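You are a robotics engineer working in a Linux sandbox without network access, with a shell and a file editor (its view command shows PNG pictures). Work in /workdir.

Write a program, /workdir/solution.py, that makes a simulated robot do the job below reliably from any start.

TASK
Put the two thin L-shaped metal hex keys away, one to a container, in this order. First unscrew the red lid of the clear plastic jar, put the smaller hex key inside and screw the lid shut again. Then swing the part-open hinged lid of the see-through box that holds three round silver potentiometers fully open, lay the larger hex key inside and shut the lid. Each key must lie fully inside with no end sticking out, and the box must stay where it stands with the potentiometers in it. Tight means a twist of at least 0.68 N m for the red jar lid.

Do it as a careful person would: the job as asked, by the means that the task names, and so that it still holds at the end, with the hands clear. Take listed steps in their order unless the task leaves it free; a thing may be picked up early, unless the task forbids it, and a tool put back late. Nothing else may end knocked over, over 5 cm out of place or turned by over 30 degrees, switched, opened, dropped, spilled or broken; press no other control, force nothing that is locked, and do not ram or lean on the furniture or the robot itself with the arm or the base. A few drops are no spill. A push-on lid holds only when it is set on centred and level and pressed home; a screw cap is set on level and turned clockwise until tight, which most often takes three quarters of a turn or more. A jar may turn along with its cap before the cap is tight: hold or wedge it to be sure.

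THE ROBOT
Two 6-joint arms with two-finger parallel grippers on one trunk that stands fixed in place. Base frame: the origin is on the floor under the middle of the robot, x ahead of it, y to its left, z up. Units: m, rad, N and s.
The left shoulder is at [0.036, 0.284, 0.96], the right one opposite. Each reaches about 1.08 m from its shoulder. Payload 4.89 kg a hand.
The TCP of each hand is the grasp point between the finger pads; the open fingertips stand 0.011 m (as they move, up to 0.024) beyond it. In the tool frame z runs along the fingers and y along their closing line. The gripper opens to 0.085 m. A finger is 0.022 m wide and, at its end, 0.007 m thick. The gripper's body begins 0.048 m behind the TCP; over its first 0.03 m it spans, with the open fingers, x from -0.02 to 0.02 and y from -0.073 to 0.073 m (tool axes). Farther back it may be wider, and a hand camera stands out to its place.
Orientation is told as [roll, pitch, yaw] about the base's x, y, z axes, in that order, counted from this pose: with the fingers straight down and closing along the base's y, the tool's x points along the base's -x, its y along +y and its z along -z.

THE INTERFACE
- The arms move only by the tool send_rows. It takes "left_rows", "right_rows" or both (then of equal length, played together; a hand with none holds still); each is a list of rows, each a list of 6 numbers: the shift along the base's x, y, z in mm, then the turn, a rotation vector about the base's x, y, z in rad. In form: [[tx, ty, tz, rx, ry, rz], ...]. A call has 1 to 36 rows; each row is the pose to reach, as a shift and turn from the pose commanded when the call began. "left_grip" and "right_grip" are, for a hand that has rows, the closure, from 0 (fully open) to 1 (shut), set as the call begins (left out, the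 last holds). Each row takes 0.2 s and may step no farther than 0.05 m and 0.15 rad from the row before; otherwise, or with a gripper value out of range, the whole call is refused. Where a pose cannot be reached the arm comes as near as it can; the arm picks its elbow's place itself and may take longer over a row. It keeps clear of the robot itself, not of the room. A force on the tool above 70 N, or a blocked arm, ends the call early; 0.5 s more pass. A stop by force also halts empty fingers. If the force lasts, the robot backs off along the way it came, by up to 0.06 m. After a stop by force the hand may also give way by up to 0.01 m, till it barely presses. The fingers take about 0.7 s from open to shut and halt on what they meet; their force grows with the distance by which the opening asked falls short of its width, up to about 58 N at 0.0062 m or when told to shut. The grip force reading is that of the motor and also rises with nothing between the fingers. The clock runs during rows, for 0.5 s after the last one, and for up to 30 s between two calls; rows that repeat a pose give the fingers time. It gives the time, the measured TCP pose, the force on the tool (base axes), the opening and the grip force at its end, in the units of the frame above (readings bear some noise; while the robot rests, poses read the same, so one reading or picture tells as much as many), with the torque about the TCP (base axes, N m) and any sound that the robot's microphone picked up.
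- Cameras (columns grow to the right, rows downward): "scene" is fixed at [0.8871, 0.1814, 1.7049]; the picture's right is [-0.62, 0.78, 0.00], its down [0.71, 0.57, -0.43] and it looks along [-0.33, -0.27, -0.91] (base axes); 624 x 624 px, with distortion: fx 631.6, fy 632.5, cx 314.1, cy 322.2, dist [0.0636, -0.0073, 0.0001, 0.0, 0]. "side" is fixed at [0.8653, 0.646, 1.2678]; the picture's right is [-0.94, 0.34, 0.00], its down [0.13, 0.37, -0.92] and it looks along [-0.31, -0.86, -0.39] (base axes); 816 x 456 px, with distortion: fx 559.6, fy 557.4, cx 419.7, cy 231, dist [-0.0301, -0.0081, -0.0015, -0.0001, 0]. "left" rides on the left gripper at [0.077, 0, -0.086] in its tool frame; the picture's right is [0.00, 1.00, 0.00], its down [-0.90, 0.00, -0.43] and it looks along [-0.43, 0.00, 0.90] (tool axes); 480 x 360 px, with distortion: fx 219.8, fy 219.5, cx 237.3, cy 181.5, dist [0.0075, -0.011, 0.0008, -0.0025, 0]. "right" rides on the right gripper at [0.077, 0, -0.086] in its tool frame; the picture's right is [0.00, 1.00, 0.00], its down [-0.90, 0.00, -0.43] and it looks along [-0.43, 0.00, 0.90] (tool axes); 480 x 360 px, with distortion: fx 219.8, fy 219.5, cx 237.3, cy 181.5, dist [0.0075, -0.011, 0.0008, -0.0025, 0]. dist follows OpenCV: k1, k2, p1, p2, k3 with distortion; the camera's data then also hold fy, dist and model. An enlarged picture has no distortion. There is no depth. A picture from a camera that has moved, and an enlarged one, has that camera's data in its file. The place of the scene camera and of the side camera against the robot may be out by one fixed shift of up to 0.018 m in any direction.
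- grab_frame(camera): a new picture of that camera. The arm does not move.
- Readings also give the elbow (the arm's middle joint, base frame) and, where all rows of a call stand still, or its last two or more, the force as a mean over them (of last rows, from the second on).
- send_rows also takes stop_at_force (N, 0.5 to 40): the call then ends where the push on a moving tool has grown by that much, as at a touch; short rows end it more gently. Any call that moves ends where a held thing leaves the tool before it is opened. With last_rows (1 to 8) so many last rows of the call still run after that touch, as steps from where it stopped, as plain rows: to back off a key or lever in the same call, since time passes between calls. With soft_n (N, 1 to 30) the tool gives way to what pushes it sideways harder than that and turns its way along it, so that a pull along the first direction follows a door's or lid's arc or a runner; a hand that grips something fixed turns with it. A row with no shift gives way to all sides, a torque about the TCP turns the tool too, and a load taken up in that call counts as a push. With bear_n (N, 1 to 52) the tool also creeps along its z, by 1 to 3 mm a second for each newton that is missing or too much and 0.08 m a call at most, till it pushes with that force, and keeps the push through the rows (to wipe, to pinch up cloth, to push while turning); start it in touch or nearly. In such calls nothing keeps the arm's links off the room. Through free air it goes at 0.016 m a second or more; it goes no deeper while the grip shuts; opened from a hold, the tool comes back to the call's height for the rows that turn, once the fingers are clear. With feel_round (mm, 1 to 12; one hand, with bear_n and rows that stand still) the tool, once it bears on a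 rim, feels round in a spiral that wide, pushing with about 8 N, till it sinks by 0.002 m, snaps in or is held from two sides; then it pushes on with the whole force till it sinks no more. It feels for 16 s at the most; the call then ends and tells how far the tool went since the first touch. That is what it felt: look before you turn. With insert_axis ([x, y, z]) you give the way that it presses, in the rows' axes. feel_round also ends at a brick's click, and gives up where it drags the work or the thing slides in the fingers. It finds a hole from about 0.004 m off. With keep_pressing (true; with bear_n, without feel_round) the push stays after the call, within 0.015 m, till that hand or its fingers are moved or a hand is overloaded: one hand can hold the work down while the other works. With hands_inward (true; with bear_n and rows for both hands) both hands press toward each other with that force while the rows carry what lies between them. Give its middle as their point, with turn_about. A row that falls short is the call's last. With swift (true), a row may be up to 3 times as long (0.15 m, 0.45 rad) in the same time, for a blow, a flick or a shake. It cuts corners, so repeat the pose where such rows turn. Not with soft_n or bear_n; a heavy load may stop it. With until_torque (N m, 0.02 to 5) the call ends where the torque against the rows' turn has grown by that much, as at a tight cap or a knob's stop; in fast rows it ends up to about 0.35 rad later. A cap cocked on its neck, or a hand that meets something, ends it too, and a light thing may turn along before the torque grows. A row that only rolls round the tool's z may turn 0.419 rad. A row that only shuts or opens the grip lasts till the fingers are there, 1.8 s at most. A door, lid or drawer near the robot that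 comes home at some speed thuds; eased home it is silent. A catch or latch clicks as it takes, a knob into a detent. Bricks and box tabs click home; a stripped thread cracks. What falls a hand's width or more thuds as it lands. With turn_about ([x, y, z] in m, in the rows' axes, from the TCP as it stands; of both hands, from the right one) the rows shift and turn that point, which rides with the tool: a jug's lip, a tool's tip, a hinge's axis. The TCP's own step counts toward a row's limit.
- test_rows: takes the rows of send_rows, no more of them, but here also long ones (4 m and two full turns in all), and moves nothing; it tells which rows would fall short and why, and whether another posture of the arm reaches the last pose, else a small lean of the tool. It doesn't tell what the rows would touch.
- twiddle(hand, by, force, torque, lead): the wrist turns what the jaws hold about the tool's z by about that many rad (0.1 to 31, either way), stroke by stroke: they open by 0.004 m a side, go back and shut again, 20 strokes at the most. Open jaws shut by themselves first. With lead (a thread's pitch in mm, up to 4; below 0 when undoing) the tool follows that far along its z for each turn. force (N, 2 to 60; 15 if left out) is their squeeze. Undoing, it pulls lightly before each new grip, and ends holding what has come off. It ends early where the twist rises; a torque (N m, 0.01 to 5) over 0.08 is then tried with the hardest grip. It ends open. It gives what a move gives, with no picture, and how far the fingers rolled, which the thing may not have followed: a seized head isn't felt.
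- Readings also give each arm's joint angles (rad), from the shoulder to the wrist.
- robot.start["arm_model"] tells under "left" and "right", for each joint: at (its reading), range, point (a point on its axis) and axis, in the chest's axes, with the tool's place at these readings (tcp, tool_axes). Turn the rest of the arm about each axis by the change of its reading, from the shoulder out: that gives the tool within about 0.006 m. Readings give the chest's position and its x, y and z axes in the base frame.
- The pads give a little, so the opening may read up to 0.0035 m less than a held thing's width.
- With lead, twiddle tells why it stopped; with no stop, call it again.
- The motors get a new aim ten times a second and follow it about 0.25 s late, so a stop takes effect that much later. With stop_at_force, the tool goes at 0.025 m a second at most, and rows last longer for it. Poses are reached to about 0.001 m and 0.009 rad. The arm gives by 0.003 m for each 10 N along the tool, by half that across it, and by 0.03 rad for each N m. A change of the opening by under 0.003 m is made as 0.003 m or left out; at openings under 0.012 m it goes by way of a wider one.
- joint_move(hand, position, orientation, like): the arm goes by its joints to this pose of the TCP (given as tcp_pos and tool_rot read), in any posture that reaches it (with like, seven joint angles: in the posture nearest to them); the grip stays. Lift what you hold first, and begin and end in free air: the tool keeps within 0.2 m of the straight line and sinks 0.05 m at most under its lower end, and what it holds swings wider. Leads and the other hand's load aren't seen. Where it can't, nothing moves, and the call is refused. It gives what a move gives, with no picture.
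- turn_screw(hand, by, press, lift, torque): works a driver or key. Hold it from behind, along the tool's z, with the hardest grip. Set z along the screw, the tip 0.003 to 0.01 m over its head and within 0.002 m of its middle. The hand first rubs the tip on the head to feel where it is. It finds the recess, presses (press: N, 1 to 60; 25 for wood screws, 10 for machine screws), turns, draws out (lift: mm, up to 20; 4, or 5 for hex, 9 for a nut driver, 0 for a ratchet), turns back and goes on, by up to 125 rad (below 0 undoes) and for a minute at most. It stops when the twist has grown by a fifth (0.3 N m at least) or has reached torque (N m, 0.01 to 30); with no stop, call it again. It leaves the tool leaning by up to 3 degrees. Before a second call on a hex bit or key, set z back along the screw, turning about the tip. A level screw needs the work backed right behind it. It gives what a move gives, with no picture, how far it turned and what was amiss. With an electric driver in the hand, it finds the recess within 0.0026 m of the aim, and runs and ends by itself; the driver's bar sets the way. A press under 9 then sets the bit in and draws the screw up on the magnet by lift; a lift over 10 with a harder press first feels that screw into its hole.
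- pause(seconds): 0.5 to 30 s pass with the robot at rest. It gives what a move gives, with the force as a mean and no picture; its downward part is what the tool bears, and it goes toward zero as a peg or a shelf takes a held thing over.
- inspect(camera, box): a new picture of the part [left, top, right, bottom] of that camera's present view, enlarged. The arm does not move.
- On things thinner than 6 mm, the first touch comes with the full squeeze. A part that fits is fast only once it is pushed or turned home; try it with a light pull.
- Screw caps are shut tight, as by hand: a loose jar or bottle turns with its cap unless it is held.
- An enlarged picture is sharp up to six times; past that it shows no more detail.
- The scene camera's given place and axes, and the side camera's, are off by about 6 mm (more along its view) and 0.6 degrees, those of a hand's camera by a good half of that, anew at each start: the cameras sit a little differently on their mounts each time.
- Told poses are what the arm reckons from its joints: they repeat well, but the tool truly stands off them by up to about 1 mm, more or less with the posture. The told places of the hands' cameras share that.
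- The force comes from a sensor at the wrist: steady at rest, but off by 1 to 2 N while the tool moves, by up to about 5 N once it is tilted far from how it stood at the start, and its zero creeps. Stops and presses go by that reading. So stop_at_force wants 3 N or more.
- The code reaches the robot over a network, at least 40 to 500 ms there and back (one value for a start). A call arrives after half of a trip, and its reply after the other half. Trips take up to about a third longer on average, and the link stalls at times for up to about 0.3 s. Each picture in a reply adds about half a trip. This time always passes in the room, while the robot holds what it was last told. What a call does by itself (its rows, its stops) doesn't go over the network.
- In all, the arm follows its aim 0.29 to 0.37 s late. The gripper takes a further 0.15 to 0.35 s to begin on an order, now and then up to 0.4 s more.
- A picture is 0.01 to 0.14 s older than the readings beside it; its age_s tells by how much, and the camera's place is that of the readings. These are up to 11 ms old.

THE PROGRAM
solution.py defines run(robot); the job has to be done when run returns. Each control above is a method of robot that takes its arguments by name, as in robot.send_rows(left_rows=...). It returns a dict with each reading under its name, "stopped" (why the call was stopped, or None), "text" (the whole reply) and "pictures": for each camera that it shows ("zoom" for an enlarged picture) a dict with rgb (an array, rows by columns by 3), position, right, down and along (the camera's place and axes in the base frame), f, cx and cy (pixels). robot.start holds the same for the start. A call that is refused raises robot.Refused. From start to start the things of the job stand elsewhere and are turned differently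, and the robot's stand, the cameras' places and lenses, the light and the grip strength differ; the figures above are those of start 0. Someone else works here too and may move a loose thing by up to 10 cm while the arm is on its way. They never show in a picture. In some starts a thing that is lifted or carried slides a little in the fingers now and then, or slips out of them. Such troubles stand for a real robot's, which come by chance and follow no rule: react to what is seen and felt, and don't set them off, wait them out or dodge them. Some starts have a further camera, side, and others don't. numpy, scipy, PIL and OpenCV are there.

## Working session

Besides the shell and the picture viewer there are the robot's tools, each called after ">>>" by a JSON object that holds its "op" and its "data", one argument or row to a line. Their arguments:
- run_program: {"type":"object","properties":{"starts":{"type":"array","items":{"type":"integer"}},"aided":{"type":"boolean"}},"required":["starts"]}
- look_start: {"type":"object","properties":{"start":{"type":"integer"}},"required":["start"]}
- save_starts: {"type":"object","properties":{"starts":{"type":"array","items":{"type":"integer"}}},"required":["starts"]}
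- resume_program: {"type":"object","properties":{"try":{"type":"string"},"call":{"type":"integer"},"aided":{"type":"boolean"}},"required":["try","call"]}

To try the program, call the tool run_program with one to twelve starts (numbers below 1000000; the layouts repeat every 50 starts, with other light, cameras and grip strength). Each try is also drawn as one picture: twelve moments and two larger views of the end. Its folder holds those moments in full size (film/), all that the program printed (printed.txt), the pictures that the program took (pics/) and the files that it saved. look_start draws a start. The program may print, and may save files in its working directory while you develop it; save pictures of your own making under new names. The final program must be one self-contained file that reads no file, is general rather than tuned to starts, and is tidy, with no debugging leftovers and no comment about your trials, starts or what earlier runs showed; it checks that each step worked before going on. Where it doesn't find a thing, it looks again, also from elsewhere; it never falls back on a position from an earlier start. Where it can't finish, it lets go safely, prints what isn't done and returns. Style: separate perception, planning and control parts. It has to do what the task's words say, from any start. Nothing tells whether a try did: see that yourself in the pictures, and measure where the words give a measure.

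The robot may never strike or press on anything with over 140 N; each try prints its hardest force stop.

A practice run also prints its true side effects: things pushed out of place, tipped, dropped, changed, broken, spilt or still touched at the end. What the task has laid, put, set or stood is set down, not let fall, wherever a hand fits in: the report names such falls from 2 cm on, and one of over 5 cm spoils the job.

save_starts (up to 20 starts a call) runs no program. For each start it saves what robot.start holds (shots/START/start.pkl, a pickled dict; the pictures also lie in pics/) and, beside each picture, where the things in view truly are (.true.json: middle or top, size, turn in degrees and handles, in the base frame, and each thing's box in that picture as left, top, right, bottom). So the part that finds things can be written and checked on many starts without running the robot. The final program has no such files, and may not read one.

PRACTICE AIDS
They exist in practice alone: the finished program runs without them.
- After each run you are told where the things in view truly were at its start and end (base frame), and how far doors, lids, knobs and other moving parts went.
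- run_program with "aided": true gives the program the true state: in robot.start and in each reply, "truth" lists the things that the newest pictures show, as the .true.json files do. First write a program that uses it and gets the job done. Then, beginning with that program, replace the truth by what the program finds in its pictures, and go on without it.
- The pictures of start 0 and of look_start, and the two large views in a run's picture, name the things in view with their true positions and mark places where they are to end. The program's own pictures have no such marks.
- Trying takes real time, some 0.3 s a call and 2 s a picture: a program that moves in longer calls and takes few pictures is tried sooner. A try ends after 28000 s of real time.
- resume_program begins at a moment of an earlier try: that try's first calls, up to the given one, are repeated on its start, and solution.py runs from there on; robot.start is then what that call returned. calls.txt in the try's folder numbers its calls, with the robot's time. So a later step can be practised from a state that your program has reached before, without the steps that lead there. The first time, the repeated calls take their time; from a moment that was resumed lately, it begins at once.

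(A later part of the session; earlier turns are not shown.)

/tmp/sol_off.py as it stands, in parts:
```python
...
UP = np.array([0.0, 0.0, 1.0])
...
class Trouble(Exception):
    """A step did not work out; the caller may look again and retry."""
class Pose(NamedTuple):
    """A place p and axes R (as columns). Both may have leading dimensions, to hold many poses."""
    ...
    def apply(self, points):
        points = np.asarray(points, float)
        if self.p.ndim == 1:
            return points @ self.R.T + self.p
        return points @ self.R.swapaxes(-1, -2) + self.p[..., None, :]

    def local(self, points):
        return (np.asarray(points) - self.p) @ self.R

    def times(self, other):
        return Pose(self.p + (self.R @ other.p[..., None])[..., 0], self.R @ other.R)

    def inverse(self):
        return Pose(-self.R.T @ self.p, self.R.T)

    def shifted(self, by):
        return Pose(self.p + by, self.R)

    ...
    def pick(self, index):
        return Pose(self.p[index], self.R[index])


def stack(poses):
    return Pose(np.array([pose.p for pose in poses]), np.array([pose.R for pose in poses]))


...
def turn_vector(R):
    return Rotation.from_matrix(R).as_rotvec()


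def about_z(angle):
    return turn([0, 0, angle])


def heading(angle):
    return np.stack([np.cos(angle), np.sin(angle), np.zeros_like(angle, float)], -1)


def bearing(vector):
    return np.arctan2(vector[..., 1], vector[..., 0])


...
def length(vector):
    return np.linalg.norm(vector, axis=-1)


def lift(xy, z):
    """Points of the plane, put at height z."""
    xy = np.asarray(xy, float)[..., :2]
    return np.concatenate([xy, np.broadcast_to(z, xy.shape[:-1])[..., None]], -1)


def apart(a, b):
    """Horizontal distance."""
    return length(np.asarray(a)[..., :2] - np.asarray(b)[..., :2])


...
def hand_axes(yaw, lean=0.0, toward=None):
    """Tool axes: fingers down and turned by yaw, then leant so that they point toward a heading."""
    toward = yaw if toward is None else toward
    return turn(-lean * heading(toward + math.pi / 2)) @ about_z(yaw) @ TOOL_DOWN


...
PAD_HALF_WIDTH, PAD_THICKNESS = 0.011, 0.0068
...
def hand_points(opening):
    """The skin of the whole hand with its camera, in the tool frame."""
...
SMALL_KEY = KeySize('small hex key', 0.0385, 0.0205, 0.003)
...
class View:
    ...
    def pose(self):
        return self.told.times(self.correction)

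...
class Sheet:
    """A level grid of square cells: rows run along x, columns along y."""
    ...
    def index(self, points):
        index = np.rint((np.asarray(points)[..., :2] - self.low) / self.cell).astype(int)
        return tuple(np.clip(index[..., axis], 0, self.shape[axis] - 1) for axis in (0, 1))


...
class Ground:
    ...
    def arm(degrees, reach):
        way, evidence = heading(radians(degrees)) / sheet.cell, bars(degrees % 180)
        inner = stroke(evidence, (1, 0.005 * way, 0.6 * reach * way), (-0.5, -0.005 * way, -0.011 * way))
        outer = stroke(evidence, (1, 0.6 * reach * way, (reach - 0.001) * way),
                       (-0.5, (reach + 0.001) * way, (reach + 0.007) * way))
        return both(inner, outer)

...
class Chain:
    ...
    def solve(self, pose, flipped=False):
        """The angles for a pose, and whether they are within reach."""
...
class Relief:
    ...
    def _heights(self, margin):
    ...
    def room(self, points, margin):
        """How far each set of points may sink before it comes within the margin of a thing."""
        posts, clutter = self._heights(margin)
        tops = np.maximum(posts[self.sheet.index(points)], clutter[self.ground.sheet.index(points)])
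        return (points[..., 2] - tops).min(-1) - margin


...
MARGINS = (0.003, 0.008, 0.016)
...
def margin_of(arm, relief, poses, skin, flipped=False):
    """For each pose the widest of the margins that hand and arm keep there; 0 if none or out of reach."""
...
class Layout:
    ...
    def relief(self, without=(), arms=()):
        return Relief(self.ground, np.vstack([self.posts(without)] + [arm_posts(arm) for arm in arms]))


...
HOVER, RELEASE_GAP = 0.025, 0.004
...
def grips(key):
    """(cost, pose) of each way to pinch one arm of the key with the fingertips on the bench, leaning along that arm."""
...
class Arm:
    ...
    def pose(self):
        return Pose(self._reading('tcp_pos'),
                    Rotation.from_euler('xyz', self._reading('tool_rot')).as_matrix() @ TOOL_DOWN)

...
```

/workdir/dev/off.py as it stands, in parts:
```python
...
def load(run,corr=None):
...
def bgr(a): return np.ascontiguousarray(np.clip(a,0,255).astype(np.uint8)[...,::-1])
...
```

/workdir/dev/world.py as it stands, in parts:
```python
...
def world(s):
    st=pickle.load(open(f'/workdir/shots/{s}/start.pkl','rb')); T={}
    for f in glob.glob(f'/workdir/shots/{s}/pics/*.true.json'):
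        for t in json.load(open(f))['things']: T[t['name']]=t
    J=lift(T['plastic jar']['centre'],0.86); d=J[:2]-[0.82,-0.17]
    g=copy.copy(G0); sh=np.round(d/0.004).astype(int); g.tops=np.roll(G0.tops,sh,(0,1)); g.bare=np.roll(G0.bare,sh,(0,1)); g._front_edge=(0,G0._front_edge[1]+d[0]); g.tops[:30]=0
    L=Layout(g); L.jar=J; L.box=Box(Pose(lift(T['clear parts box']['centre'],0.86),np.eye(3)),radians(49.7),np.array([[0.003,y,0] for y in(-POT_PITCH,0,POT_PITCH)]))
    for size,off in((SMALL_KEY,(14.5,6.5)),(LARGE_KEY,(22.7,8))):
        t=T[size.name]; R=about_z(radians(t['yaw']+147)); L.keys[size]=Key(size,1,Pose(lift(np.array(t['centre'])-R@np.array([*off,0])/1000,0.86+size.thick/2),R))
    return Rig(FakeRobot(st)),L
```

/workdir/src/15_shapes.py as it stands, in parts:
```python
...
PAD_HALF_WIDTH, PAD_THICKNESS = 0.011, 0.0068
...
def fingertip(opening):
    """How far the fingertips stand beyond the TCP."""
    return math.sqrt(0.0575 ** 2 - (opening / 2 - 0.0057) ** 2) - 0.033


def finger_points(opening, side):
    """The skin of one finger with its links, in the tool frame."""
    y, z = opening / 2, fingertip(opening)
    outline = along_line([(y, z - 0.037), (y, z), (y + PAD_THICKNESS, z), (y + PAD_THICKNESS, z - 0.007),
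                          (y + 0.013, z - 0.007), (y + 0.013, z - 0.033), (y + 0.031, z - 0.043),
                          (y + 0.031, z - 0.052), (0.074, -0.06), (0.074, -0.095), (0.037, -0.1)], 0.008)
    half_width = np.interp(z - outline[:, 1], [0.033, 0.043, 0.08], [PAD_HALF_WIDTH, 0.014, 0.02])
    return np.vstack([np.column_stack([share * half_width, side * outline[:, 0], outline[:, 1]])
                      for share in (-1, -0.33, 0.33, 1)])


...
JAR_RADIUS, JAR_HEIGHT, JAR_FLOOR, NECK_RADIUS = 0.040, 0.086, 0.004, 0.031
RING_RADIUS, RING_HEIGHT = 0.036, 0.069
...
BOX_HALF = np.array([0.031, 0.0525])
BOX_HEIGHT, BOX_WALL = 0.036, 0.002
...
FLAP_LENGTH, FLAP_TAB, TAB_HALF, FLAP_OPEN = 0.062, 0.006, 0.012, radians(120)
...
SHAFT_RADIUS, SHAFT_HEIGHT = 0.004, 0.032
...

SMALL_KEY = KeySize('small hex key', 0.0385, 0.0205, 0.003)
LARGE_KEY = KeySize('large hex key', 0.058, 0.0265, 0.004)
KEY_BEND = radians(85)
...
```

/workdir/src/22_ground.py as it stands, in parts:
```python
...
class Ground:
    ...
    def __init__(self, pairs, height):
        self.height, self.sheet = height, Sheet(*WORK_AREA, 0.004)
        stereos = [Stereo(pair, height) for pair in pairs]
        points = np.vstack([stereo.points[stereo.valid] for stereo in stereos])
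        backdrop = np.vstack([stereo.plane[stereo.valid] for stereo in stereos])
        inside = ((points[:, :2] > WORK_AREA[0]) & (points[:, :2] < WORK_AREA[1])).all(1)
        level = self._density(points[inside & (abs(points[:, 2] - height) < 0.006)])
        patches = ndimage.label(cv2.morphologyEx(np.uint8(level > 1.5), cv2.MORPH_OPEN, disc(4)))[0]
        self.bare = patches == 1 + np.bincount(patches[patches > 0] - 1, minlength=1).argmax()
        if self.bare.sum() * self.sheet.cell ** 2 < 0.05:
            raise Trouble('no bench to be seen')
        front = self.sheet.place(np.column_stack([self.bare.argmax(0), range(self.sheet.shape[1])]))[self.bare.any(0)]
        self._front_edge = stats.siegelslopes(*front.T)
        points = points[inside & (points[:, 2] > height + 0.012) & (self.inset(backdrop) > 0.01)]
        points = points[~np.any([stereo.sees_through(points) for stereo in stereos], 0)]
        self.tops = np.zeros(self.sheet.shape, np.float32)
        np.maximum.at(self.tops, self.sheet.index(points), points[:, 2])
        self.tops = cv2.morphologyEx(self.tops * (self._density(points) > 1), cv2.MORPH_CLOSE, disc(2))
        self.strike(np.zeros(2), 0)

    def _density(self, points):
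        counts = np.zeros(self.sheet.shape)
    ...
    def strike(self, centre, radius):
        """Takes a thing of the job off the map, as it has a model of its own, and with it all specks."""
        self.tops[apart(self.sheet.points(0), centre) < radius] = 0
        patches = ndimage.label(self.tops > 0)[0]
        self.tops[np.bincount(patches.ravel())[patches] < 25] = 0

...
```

View /tmp/m.png

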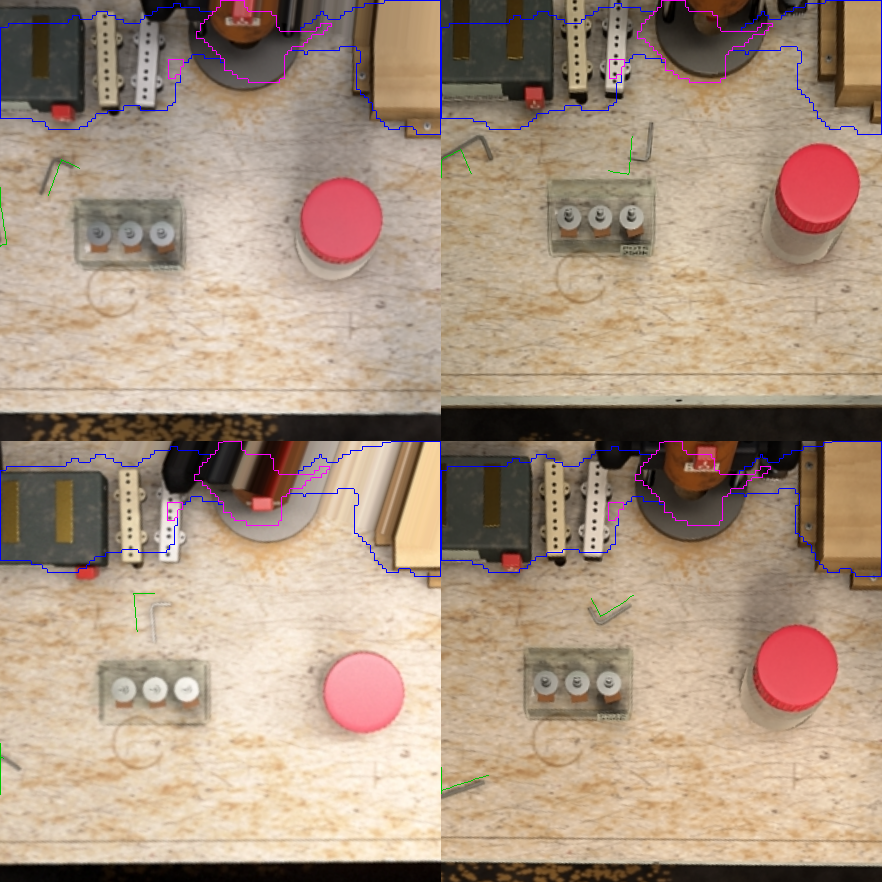

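```bash
cd /workdir && cat > /tmp/a.py <<'E'
exec(open('/workdir/dev/world.py').read())
rig,L=world(22); size=SMALL_KEY; L.jar_shut=False
rel=L.relief([size]); key=L.keys[size]; arm=rig.arms['left']
print(key.pose.p, math.degrees(bearing(key.pose.R[:,0])))
for c,p in list(grips(key))[:200]:
    if abs(apart(p.apply(np.array([0,0,0.024])),key.pose.p)-0.022)>0.002: continue
    ang,ok=arm.chain.solve(p.shifted(HOVER*UP)); H=p.apply(hand_points(0.02))
    posts,cl=rel._heights(0.003); 
    a=H[:,2]-posts[rel.sheet.index(H)]; b=H[:,2]-cl[rel.ground.sheet.index(H)]
    print('%.1f'%c,p.R[:,2].round(2),p.R[:,0].round(1),ok,ang[[2,5]].round(2),'%.3f %.3f'%(a.min(),b.min()),hand_points(0.02)[a.argmin()].round(3),margin_of(arm,rel,p,hand_points(0.02)))
E
python /tmp/a.py | head -50
```

```text
[0.9508 0.1091 0.8615] 160.0
1.6 [-0.16  0.06 -0.98] [ 0.9 -0.3 -0.2] False [ 0.   -2.99] 0.033 0.050 [-0.018  0.057 -0.044] 0.0
1.6 [-0.16  0.06 -0.98] [-0.9  0.3  0.2] False [0.   0.15] 0.033 0.051 [ 0.018 -0.057 -0.044] 0.0
1.8 [-0.29  0.11 -0.95] [ 0.9 -0.3 -0.3] False [ 0. -3.] 0.860 0.031 [ 0.011 -0.01   0.024] 0.0
1.8 [-0.29  0.11 -0.95] [-0.9  0.3  0.3] False [0.   0.14] 0.860 0.031 [-0.011 -0.01   0.024] 0.0
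2.1 [-0.41  0.15 -0.9 ] [ 0.8 -0.3 -0.4] False [ 0.   -3.01] 0.860 0.022 [ 0.011 -0.01   0.024] 0.0
2.1 [-0.41  0.15 -0.9 ] [-0.8  0.3  0.4] False [0.   0.13] 0.860 0.022 [-0.011 -0.01   0.024] 0.0
2.4 [-0.53  0.19 -0.83] [ 0.8 -0.3 -0.6] False [ 0.   -3.03] 0.860 0.009 [ 0.011 -0.01   0.024] 0.0
2.4 [-0.53  0.19 -0.83] [-0.8  0.3  0.6] False [0.   0.11] 0.860 0.010 [-0.011 -0.01   0.024] 0.0
0.4 [ 0.  0. -1.] [ 0.9 -0.3  0. ] False [ 0.   -2.98] 0.002 0.058 [-0.014  0.041 -0.019] 0.0
0.4 [ 0.  0. -1.] [-0.9  0.3  0. ] False [0.   0.16] 0.002 0.074 [ 0.014 -0.041 -0.019] 0.0
2.6 [ 0.41 -0.15 -0.9 ] [ 0.8 -0.3  0.4] False [ 1.   -2.98] -0.024 0.860 [-0.019  0.063 -0.049] 0.0
2.6 [ 0.41 -0.15 -0.9 ] [-0.8  0.3 -0.4] True [1.   0.16] -0.024 0.860 [ 0.019 -0.063 -0.049] 0.0
2.9 [ 0.53 -0.19 -0.83] [ 0.8 -0.3  0.6] False [ 1.15 -2.98] -0.036 0.860 [-0.017  0.052 -0.038] 0.0
2.9 [ 0.53 -0.19 -0.83] [-0.8  0.3 -0.6] True [1.15 0.16] -0.036 0.860 [ 0.017 -0.052 -0.038] 0.0
2.4 [ 0.16 -0.06 -0.98] [ 0.9 -0.3  0.2] False [ 0.57 -2.98] -0.009 0.080 [-0.014  0.041 -0.019] 0.0
2.4 [ 0.16 -0.06 -0.98] [-0.9  0.3 -0.2] True [0.57 0.17] -0.009 0.860 [ 0.014 -0.041 -0.019] 0.0
2.6 [ 0.29 -0.11 -0.95] [ 0.9 -0.3  0.3] False [ 0.83 -2.97] -0.016 0.104 [-0.017  0.052 -0.038] 0.0
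2.6 [ 0.29 -0.11 -0.95] [-0.9  0.3 -0.3] True [0.83 0.17] -0.016 0.860 [ 0.017 -0.052 -0.038] 0.0
1.9 [-0.07 -0.16 -0.98] [ 0.4  0.9 -0.2] False [0.   1.84] 0.860 0.004 [ 0.011 -0.01   0.024] 0.0
1.9 [-0.07 -0.16 -0.98] [-0.4 -0.9  0.2] False [ 0.  -1.3] 0.076 0.004 [ 0.088  0.015 -0.082] 0.0
2.2 [-0.13 -0.28 -0.95] [ 0.4  0.9 -0.3] False [0.   1.89] 0.073 0.001 [ 0.02  -0.074 -0.06 ] 0.0
2.2 [-0.13 -0.28 -0.95] [-0.4 -0.9  0.3] False [ 0.   -1.25] 0.073 0.001 [-0.02   0.074 -0.06 ] 0.0
2.5 [-0.19 -0.4  -0.9 ] [ 0.4  0.8 -0.4] False [0.   1.94] 0.063 -0.001 [ 0.02  -0.068 -0.055] 0.0
2.5 [-0.19 -0.4  -0.9 ] [-0.4 -0.8  0.4] False [ 0.  -1.2] 0.063 -0.001 [-0.02   0.068 -0.055] 0.0
2.8 [-0.24 -0.51 -0.83] [ 0.4  0.8 -0.6] False [0.   2.01] 0.053 -0.006 [ 0.019 -0.063 -0.049] 0.0
2.8 [-0.24 -0.51 -0.83] [-0.4 -0.8  0.6] False [ 0.   -1.13] 0.053 -0.006 [-0.019  0.063 -0.049] 0.0
```

```bash
cd /workdir && python - <<'E'
import re
s=open('src/15_shapes.py').read()
s=s.replace("(y + 0.013, z - 0.007), (y + 0.013, z - 0.033), (y + 0.031, z - 0.043),","(y + 0.013, z - 0.007), (y + 0.013, z - 0.035), (y + 0.031, z - 0.045),")
open('src/15_shapes.py','w').write(s)
s=open('src/22_ground.py').read()
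s=s.replace("""        self.strike(np.zeros(2), 0)

""","""        self._drop_specks()

""").replace('''        """Takes a thing of the job off the map, as it has a model of its own, and with it all specks."""
        self.tops[apart(self.sheet.points(0), centre) < radius] = 0
''','''        """Takes a thing of the job off the map, as it has a model of its own."""
        self.tops[apart(self.sheet.points(0), centre) < radius] = 0
        self._drop_specks()

    def _drop_specks(self):
''')
open('src/22_ground.py','w').write(s)
E
cat > src/33_keyplans.py <<'E'
# ======================================================================================
# Planning: taking a key and letting it go
# ======================================================================================

HOVER = 0.025


class Grasp(NamedTuple):
    """The hand's pose at a key that lies on the bench, and that key in the tool frame once it is pinched."""
    cost: float
    arm: object
    pose: Pose
    opening: float
    held: Key

    @property
    def in_sight(self):
        """Is the key held by its long arm, with the bend on the side of the hand's camera?"""
        return self.held.pose.R[0, 0] < -0.5


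def margin_cost(margin):
    return np.where(margin > 0, 0.005 / np.maximum(margin, MARGINS[0]), np.inf)


def misses_fingers(points, thick, opening):
    """Do these points of a key, in the tool frame, lie beside, between or beyond the fingers?"""
    beside, across, beyond = np.abs(points).T
    return ((beside > PAD_HALF_WIDTH + thick / 2 + 0.0035) | (across < (opening - thick) / 2 - 0.0015)
            | (beyond > fingertip(opening) + thick / 2 + 0.002)).all()


def grips(key, opening):
    """(cost, pose, key in the tool frame) of each way to pinch one arm of the key with the fingertips on the bench.

    The hand may lean along that arm, and it may stand askew, as the key turns into line when the fingers shut.
    """
    thick, line, middle = key.size.thick, key.line(), key.middle
    limbs = (0.0, key.size.long), (key.side * KEY_BEND, key.size.short)
    leans, skews = np.radians([0, 8, -8, 16, -16, 24, -24, 32, -32]), np.radians([0, 12, -12, 24, -24])
    for (angle, reach), lean, skew, flip in itertools.product(limbs, leans, skews, (0, math.pi)):
        way = key.pose.R @ heading(angle)
        axes = hand_axes(bearing(way) + skew + flip, lean, bearing(way) + skew)
        lowest = axes @ [-PAD_HALF_WIDTH * np.sign(axes[2, 0].round(3)), 0, fingertip(thick)]
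        for station in np.arange(0.01, reach - 0.002, 0.004):
            contact = key.pose.p + station * way
            pose = Pose(contact - thick / 2 * UP - lowest, axes)
            in_line = Pose(contact + about_z(skew) @ (key.pose.p - contact), about_z(skew) @ key.pose.R)
            held = key._replace(pose=pose.inverse().times(in_line))
            if misses_fingers(pose.local(line), thick, opening) and misses_fingers(held.line(), thick, thick + 0.007):
                overhang = max(0.0, station + PAD_HALF_WIDTH / 2 - reach)
                yield ((lean != 0) + 2 * abs(lean) + 4 * abs(skew) + 40 * apart(contact, middle) + 150 * overhang,
                       pose, held)


def plan_grasps(arms, relief, key):
    """The grasps of a key that are free and within reach, the best first."""
    grasps = []
    for opening, extra in ((0.02, 0.0), (0.013, 0.6)):
        costs, poses, helds = zip(*grips(key, opening))
        poses, skin = stack(poses), hand_points(opening)
        for arm in arms:
            margin = np.minimum(*(margin_of(arm, relief, poses.shifted(rise * UP), skin) for rise in (0.0, HOVER)))
            total = costs + margin_cost(margin) + extra + 2 * apart(poses.p, arm.chain.base)
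            grasps += [Grasp(total[index], arm, poses.pick(index), opening, helds[index])
                       for index in np.flatnonzero(margin)]
    return sorted(grasps, key=lambda grasp: grasp.cost)


def release_opening(size):
    return size.thick + 0.006


def plan_into_jar(arm, relief, held, foot):
    """Poses that bring the held key over the jar, through its neck, and on until the knuckles near the rim."""
    options = []
    for yaw in np.radians(np.arange(-180, 180, 15)):
        axes = hand_axes(yaw)
        points = held.line() @ axes.T
        middle, radius = cv2.minEnclosingCircle(np.float32(1000 * points[:, :2]))
        middle, radius = lift(middle, 0.0) / 1000, radius / 1000 + held.size.thick / 2
        swerve = middle * min(1.0, (JAR_RADIUS - 0.006 - radius) / (length(middle) + 1e-6))
        over = foot - middle + (JAR_HEIGHT + 0.012 - min(points[:, 2].min(), -fingertip(0))) * UP
        through = foot - middle + (RING_HEIGHT - 0.008 + fingertip(0)) * UP
        deep = foot - middle + swerve + (JAR_HEIGHT - 0.042 + fingertip(0)) * UP
        poses = [Pose(place, axes) for place in (over, through, deep)]
        hand = hand_points(arm.opening)
        margin = margin_of(arm, relief, stack(poses), hand[hand[:, 2] < -0.06]).min()
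        options.append((margin_cost(margin) + 0.3 * length(turn_vector(axes @ arm.pose.R.T)), poses))
    cost, poses = min(options, key=lambda option: option[0])
    if np.isinf(cost):
        raise Trouble(f'the {arm.side} hand does not get into the jar')
    return poses


def plan_into_box(arm, relief, held, box):
    """Poses that bring the held key over the box, and as low between its walls and knobs as the fingers fit."""
    key_points, hand = held.line(), hand_points(release_opening(held.size))
    fingers, thick = hand[hand[:, 2] > -0.035], held.size.thick
    options = list(itertools.product(np.radians(np.arange(-180, 180, 10)), np.radians([0, 12, -12, 24, -24])))
    axes = np.array([hand_axes(yaw, lean) for yaw, lean in options])
    shifts = Sheet(-0.6 * BOX_HALF, 0.6 * BOX_HALF, 0.002).points(0.0).reshape(-1, 3)
    poses = Pose((box.pose.apply(shifts)[:, None] - axes @ held.middle).reshape(-1, 3), np.tile(axes, (len(shifts), 1, 1)))
    cost = np.tile(0.6 * abs(np.array(options)[:, 1]), len(shifts))
    clear = np.max([margin * (relief.room(lift(poses.apply(key_points), box.pose.p[2] + SHAFT_HEIGHT + margin), margin) > 0.002)
                    for margin in thick / 2 + np.array([0.002, 0.0035, 0.005])], 0)
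    inside = (abs(box.pose.local(poses.apply(key_points))[..., :2]) < BOX_HALF).all((1, 2)) & (clear > 0)
    poses, cost = poses.pick(inside), (cost - 300 * clear)[inside]
    floor = box.pose.p[2] + BOX_WALL + thick
    rise = np.max([-relief.room(poses.apply(fingers), 0.002), -relief.room(poses.apply(key_points), thick),
                   floor - poses.apply(key_points)[..., 2].min(-1)], 0)
    poses, cost = poses.shifted(rise[:, None] * UP), cost + 100 * rise
    for index in np.argsort(cost)[:1000]:
        deep = poses.pick(index)
        over = deep.shifted((box.pose.p[2] + BOX_HEIGHT + 0.012 - deep.apply(np.vstack([key_points, fingers]))[:, 2].min()) * UP)
        if margin_of(arm, relief, stack([over, deep]), hand[hand[:, 2] <= -0.035]).all():
            return [over, deep]
    raise Trouble(f'the {arm.side} hand does not get into the box')
E
cat > /tmp/g.py <<'E'
exec(open('/workdir/dev/world.py').read())
def lean(p): return math.degrees(math.acos(min(1,-p.R[2,2])))
for s in (map(int,sys.argv[1:]) if sys.argv[1:] else range(50)):
    rig,L=world(s); o=''
    for size in(SMALL_KEY,LARGE_KEY):
        t=time.time()
        if size is SMALL_KEY: L.jar_shut=False
        else: L.jar_shut=True; L.keys.pop(SMALL_KEY); L.box=L.box._replace(angle=FLAP_OPEN)
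        rel=L.relief([size]); gs=plan_grasps(rig.arms.values(),rel,L.keys[size]); o+=' |'
        vs=[g for g in gs if g.in_sight]
        for g in gs[:1]+[v for v in vs[:1] if v is not gs[0]]: o+=' %s%.1f l%.0f s%d'%(g.arm.side[0],g.cost,lean(g.pose),g.in_sight)
        if not gs: o+=' NONE'
        if vs:
            g=vs[0]
            try:
                p=(plan_into_jar(g.arm,rel,g.held,L.jar) if size is SMALL_KEY else plan_into_box(g.arm,rel,g.held,L.box))[-1]
                k=g.held._replace(pose=p.times(g.held.pose))
                if size is LARGE_KEY: o+=' rel l%.0f h%.0f-%.0f at %s y%.0f'%(lean(p),1000*(k.line()[:,2].min()-0.86),1000*(k.line()[:,2].max()-0.86),(1000*L.box.pose.local(k.pose.p)[:2]).round(0),math.degrees(bearing(k.pose.R[:,0])))
            except Trouble as e: o+=' NOREL'
        o+=' %.0fs'%(time.time()-t)
    print(s,o)
E
timeout 500 python -u /tmp/g.py
```

```text
0  | r2.5 l0 s1 1s | l2.0 l0 s1 rel l0 h36-36 at [-13.  15.] y-90 2s
1  | r3.5 l8 s0 r4.4 l32 s1 0s | l2.1 l0 s1 rel l12 h32-44 at [-13.  19.] y-90 1s
2  | r1.9 l0 s1 0s | r1.9 l0 s1 rel l0 h36-36 at [-13.  15.] y-90 1s
3  | r4.9 l24 s0 r5.2 l16 s1 0s | l2.0 l0 s1 rel l0 h36-36 at [-13.  15.] y-90 2s
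4  | l3.7 l8 s0 l4.0 l0 s1 NOREL 0s | l2.0 l0 s1 rel l0 h36-36 at [-13.  15.] y-90 1s
5  | l2.0 l0 s1 NOREL 0s | r3.3 l0 s0 r7.6 l24 s1 rel l24 h7-50 at [-21. -14.] y-10 1s
6  | r2.6 l0 s0 r3.6 l0 s1 0s | l1.9 l0 s1 rel l0 h36-36 at [-13.  15.] y-90 1s
7  | r1.9 l0 s1 0s | l2.0 l0 s1 rel l0 h36-36 at [-13.  15.] y-90 2s
8  | r2.0 l0 s1 0s | l4.3 l0 s1 rel l24 h19-43 at [-20.  14.] y-80 1s
9  | r2.0 l0 s1 0s | l2.2 l0 s1 rel l0 h36-36 at [-13.  15.] y-90 1s
10  | r5.6 l24 s1 0s | l4.3 l16 s1 rel l0 h29-45 at [-11.  18.] y-90 1s
11  | r1.9 l0 s1 0s | l1.8 l0 s1 rel l0 h36-36 at [-13.  15.] y-90 1s
12  | r1.9 l0 s1 0s | l2.0 l0 s1 rel l0 h36-36 at [-13.  15.] y-90 1s
13  | r2.2 l0 s1 1s | l2.0 l0 s1 rel l0 h36-36 at [-13.  19.] y-90 2s
14  | r2.2 l0 s1 0s | r2.0 l0 s0 l2.2 l0 s1 rel l12 h32-44 at [-13.  19.] y-90 2s
15  | l2.4 l0 s1 NOREL 1s | l1.9 l0 s1 rel l0 h36-36 at [-13.  15.] y-90 2s
16  | r5.5 l16 s0 r6.5 l32 s1 0s | l1.8 l0 s1 rel l0 h36-36 at [-13.  15.] y-90 2s
17  | r4.6 l16 s0 0s | l2.1 l0 s1 rel l0 h36-36 at [-13.  15.] y-90 1s
18  | r2.1 l0 s1 0s | l1.9 l0 s1 rel l0 h36-36 at [-13.  15.] y-90 1s
19  | r2.0 l0 s1 0s | l2.1 l0 s1 rel l0 h36-36 at [-13.  15.] y-90 1s
20  | r2.2 l0 s1 0s | l1.9 l0 s1 rel l0 h36-36 at [-13.  15.] y-90 1s
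21  | r2.0 l0 s1 0s | r2.1 l0 s1 rel l0 h36-36 at [-13.  15.] y-90 1s
22  | l6.5 l16 s0 l7.6 l24 s1 NOREL 0s | l2.5 l0 s1 rel l0 h36-36 at [-13.  19.] y-90 1s
23  | r3.7 l8 s0 r3.9 l24 s1 1s | l2.1 l0 s1 rel l0 h36-36 at [-13.  15.] y-90 1s
24  | r2.0 l0 s1 0s | l2.0 l0 s1 rel l0 h36-36 at [-13.  19.] y-90 1s
25  | r2.1 l0 s1 1s | l1.9 l0 s1 rel l0 h36-36 at [-13.  15.] y-90 1s
26  | r5.1 l32 s1 0s | l3.4 l0 s0 l5.3 l32 s1 rel l0 h12-43 at [-8. 16.] y-100 1s
27  | l4.3 l8 s0 l5.0 l8 s1 NOREL 0s | l1.9 l0 s1 rel l0 h36-36 at [-13.  15.] y-90 1s
28  | r2.0 l0 s1 0s | l2.1 l0 s1 rel l0 h36-36 at [-13.  19.] y-90 1s
29  | r2.0 l0 s1 0s | l2.1 l0 s1 rel l0 h36-36 at [-13.  15.] y-90 1s
30  | l2.0 l0 s1 NOREL 0s | l2.0 l0 s1 rel l0 h36-36 at [-13.  15.] y-90 1s
31  | r2.1 l0 s1 0s | l2.0 l0 s1 rel l0 h36-36 at [-13.  15.] y-90 1s
32  | r2.1 l0 s1 0s | l1.7 l0 s1 rel l0 h36-36 at [-13.  15.] y-90 1s
33  | r6.1 l16 s1 0s | l2.5 l0 s1 rel l0 h36-36 at [-13.  15.] y-90 1s
34  | r2.2 l0 s1 1s | l1.8 l0 s1 rel l0 h36-36 at [-13.  15.] y-90 1s
35  | r4.4 l16 s1 0s | l2.1 l0 s1 rel l0 h36-36 at [-13.  15.] y-90 1s
36  | r2.3 l0 s0 r4.4 l16 s1 0s | r2.0 l0 s1 rel l0 h36-36 at [-13.  15.] y-90 2s
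37  | r3.1 l0 s0 r5.0 l0 s1 1s | l2.1 l0 s1 rel l0 h36-36 at [-13.  15.] y-90 1s
38  | l2.1 l0 s1 NOREL 0s | r1.9 l0 s1 rel l0 h36-36 at [-13.  15.] y-90 1s
39  | l4.1 l8 s0 l7.3 l32 s1 NOREL 0s | r2.0 l0 s1 rel l0 h36-36 at [-13.  15.] y-90 1s
40  | r3.5 l8 s0 r4.0 l0 s1 0s | l2.2 l0 s1 rel l0 h36-36 at [-13.  15.] y-90 1s
41  | l2.0 l0 s1 NOREL 0s | l2.1 l0 s1 rel l0 h36-36 at [-13.  15.] y-90 1s
42  | l4.1 l8 s0 l4.9 l32 s1 NOREL 0s | l1.9 l0 s1 rel l0 h36-36 at [-13.  15.] y-90 2s
43  | l2.3 l0 s1 NOREL 0s | r2.0 l0 s1 rel l0 h36-36 at [-13.  15.] y-90 1s
44  | r2.0 l0 s1 0s | l2.0 l0 s1 rel l0 h36-36 at [-13.  15.] y-90 1s
45  | r2.6 l0 s0 r4.7 l0 s1 0s | l1.8 l0 s1 rel l0 h36-36 at [-13.  15.] y-90 2s
46  | r2.1 l0 s1 0s | l2.2 l0 s1 rel l0 h36-36 at [-13.  15.] y-90 2s
47  | l4.0 l8 s0 l4.3 l24 s1 NOREL 0s | l2.5 l0 s1 rel l0 h36-36 at [-13.  15.] y-90 2s
48  | NONE 0s | l3.0 l0 s1 rel l12 h28-40 at [-11.  21.] y-90 1s
49  | r2.1 l0 s1 1s | l1.9 l0 s1 rel l0 h36-36 at [-13.  15.] y-90 2s
```

```bash
cd /workdir && cat > /tmp/a.py <<'E'
exec(open('/workdir/dev/world.py').read())
rig,L=world(48); size=SMALL_KEY; L.jar_shut=False
rel=L.relief([size]); key=L.keys[size]
print(key.pose.p, math.degrees(bearing(key.pose.R[:,0])),L.box.pose.p,L.jar,L.keys[LARGE_KEY].pose.p)
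out=[]
for arm in rig.arms.values():
  for c,p,h in grips(key,0.013):
    ang,ok=arm.chain.solve(p.shifted(HOVER*UP)); H=p.apply(hand_points(0.013))
    posts,cl=rel._heights(0.003); 
    a=H[:,2]-posts[rel.sheet.index(H)]; b=H[:,2]-cl[rel.ground.sheet.index(H)]
    if ok: out.append((min(a.min(),b.min()),arm.side,p.R[:,2].round(2),p.R[:,0].round(1),a.min(),b.min(),hand_points(0.013)[a.argmin()].round(3)))
for o in sorted(out,key=lambda o:-o[0])[:6]: print(o)
V=load('012_start48'); v=[v for v in V if v.tag=='small hex key'][0]; w=[v for v in V if v.tag=='clear parts box'][0]
cv2.imwrite('/tmp/m.png',np.hstack([cv2.resize(bgr(x.rgb),(520,520)) for x in(v,w)]))
E
python /tmp/a.py
```

```text
[ 0.9138 -0.1577  0.8615] 135.0 [0.82 0.03 0.86] [ 0.82 -0.17  0.86] [0.8007 0.111  0.862 ]
(np.float64(-0.029426126102471417), 'left', array([ 0.19, -0.49, -0.85]), array([ 0.3, -0.8,  0.5]), np.float64(-0.029426126102471417), np.float64(0.8598744626225485), array([ 0.005,  0.043, -0.032]))
(np.float64(-0.029426126102471417), 'left', array([ 0.19, -0.49, -0.85]), array([-0.3,  0.8, -0.5]), np.float64(-0.029426126102471417), np.float64(0.8598744626225485), array([-0.005, -0.043, -0.032]))
(np.float64(-0.029426126102471417), 'right', array([ 0.19, -0.49, -0.85]), array([ 0.3, -0.8,  0.5]), np.float64(-0.029426126102471417), np.float64(0.8598744626225485), array([ 0.005,  0.043, -0.032]))
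(np.float64(-0.029426126102471417), 'right', array([ 0.19, -0.49, -0.85]), array([ 0.3, -0.8,  0.5]), np.float64(-0.029426126102471417), np.float64(0.8598744626225485), array([ 0.005,  0.043, -0.032]))
(np.float64(-0.029426126102471417), 'right', array([ 0.19, -0.49, -0.85]), array([-0.3,  0.8, -0.5]), np.float64(-0.029426126102471417), np.float64(0.8598744626225485), array([-0.005, -0.043, -0.032]))
(np.float64(-0.029426126102471417), 'right', array([ 0.19, -0.49, -0.85]), array([-0.3,  0.8, -0.5]), np.float64(-0.029426126102471417), np.float64(0.8598744626225485), array([-0.005, -0.043, -0.032]))
```

View /tmp/m.png

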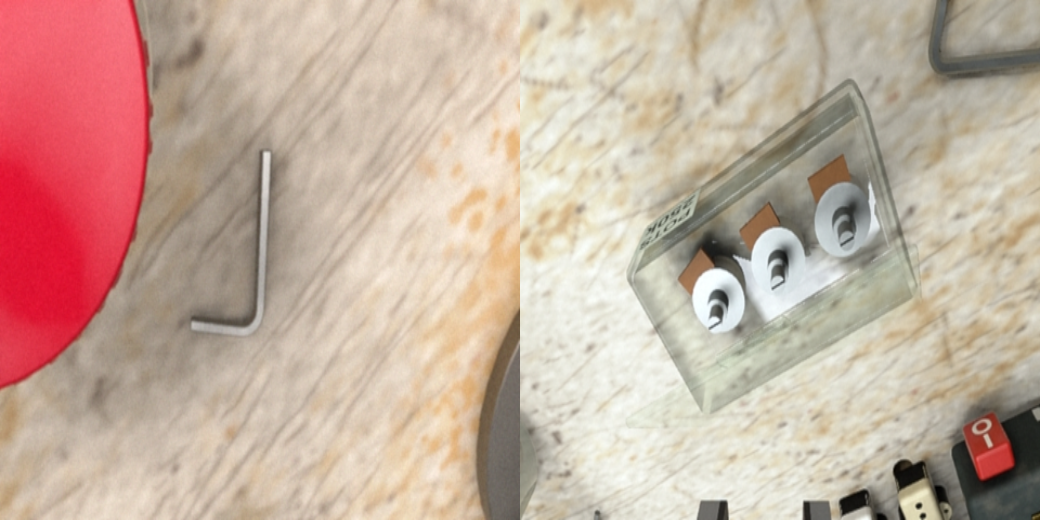

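```bash
cd /workdir && python - <<'E'
s=open('src/33_keyplans.py').read()
a=s.index('def misses_fingers'); b=s.index('def grips')
s=s[:a]+'''def misses_fingers(points, thick, opening):
    """Do these points of a key, in the tool frame, keep clear of the places where the fingertips come down?"""
    beside, across, beyond = np.abs(points).T
    return ((beside > PAD_HALF_WIDTH + thick / 2 + 0.0035)
            | (abs(across - (opening + PAD_THICKNESS) / 2) > (PAD_THICKNESS + thick) / 2 + 0.0015)
            | (beyond > fingertip(opening) + thick / 2 + 0.002)).all()


'''+s[b:]
open('src/33_keyplans.py','w').write(s)
E
timeout 500 python -u /tmp/g.py 48 22 10 17 16 33 5
```

```text
48  | r4.6 l0 s0 1s | l3.0 l0 s1 rel l12 h28-40 at [-11.  21.] y-90 2s
22  | l6.5 l16 s0 l7.4 l24 s1 NOREL 1s | l2.5 l0 s1 rel l0 h36-36 at [-13.  19.] y-90 2s
10  | r5.6 l24 s1 1s | l4.3 l16 s1 rel l0 h29-45 at [-11.  18.] y-90 2s
17  | r4.6 l16 s0 0s | l2.1 l0 s1 rel l0 h36-36 at [-13.  15.] y-90 2s
16  | r5.2 l0 s0 r6.5 l32 s1 1s | l1.8 l0 s1 rel l0 h36-36 at [-13.  15.] y-90 2s
33  | r3.3 l0 s0 r6.1 l16 s1 1s | l2.5 l0 s1 rel l0 h36-36 at [-13.  15.] y-90 2s
5  | l2.0 l0 s1 NOREL 1s | r3.3 l0 s0 r7.6 l24 s1 rel l24 h7-50 at [-21. -14.] y-10 2s
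```

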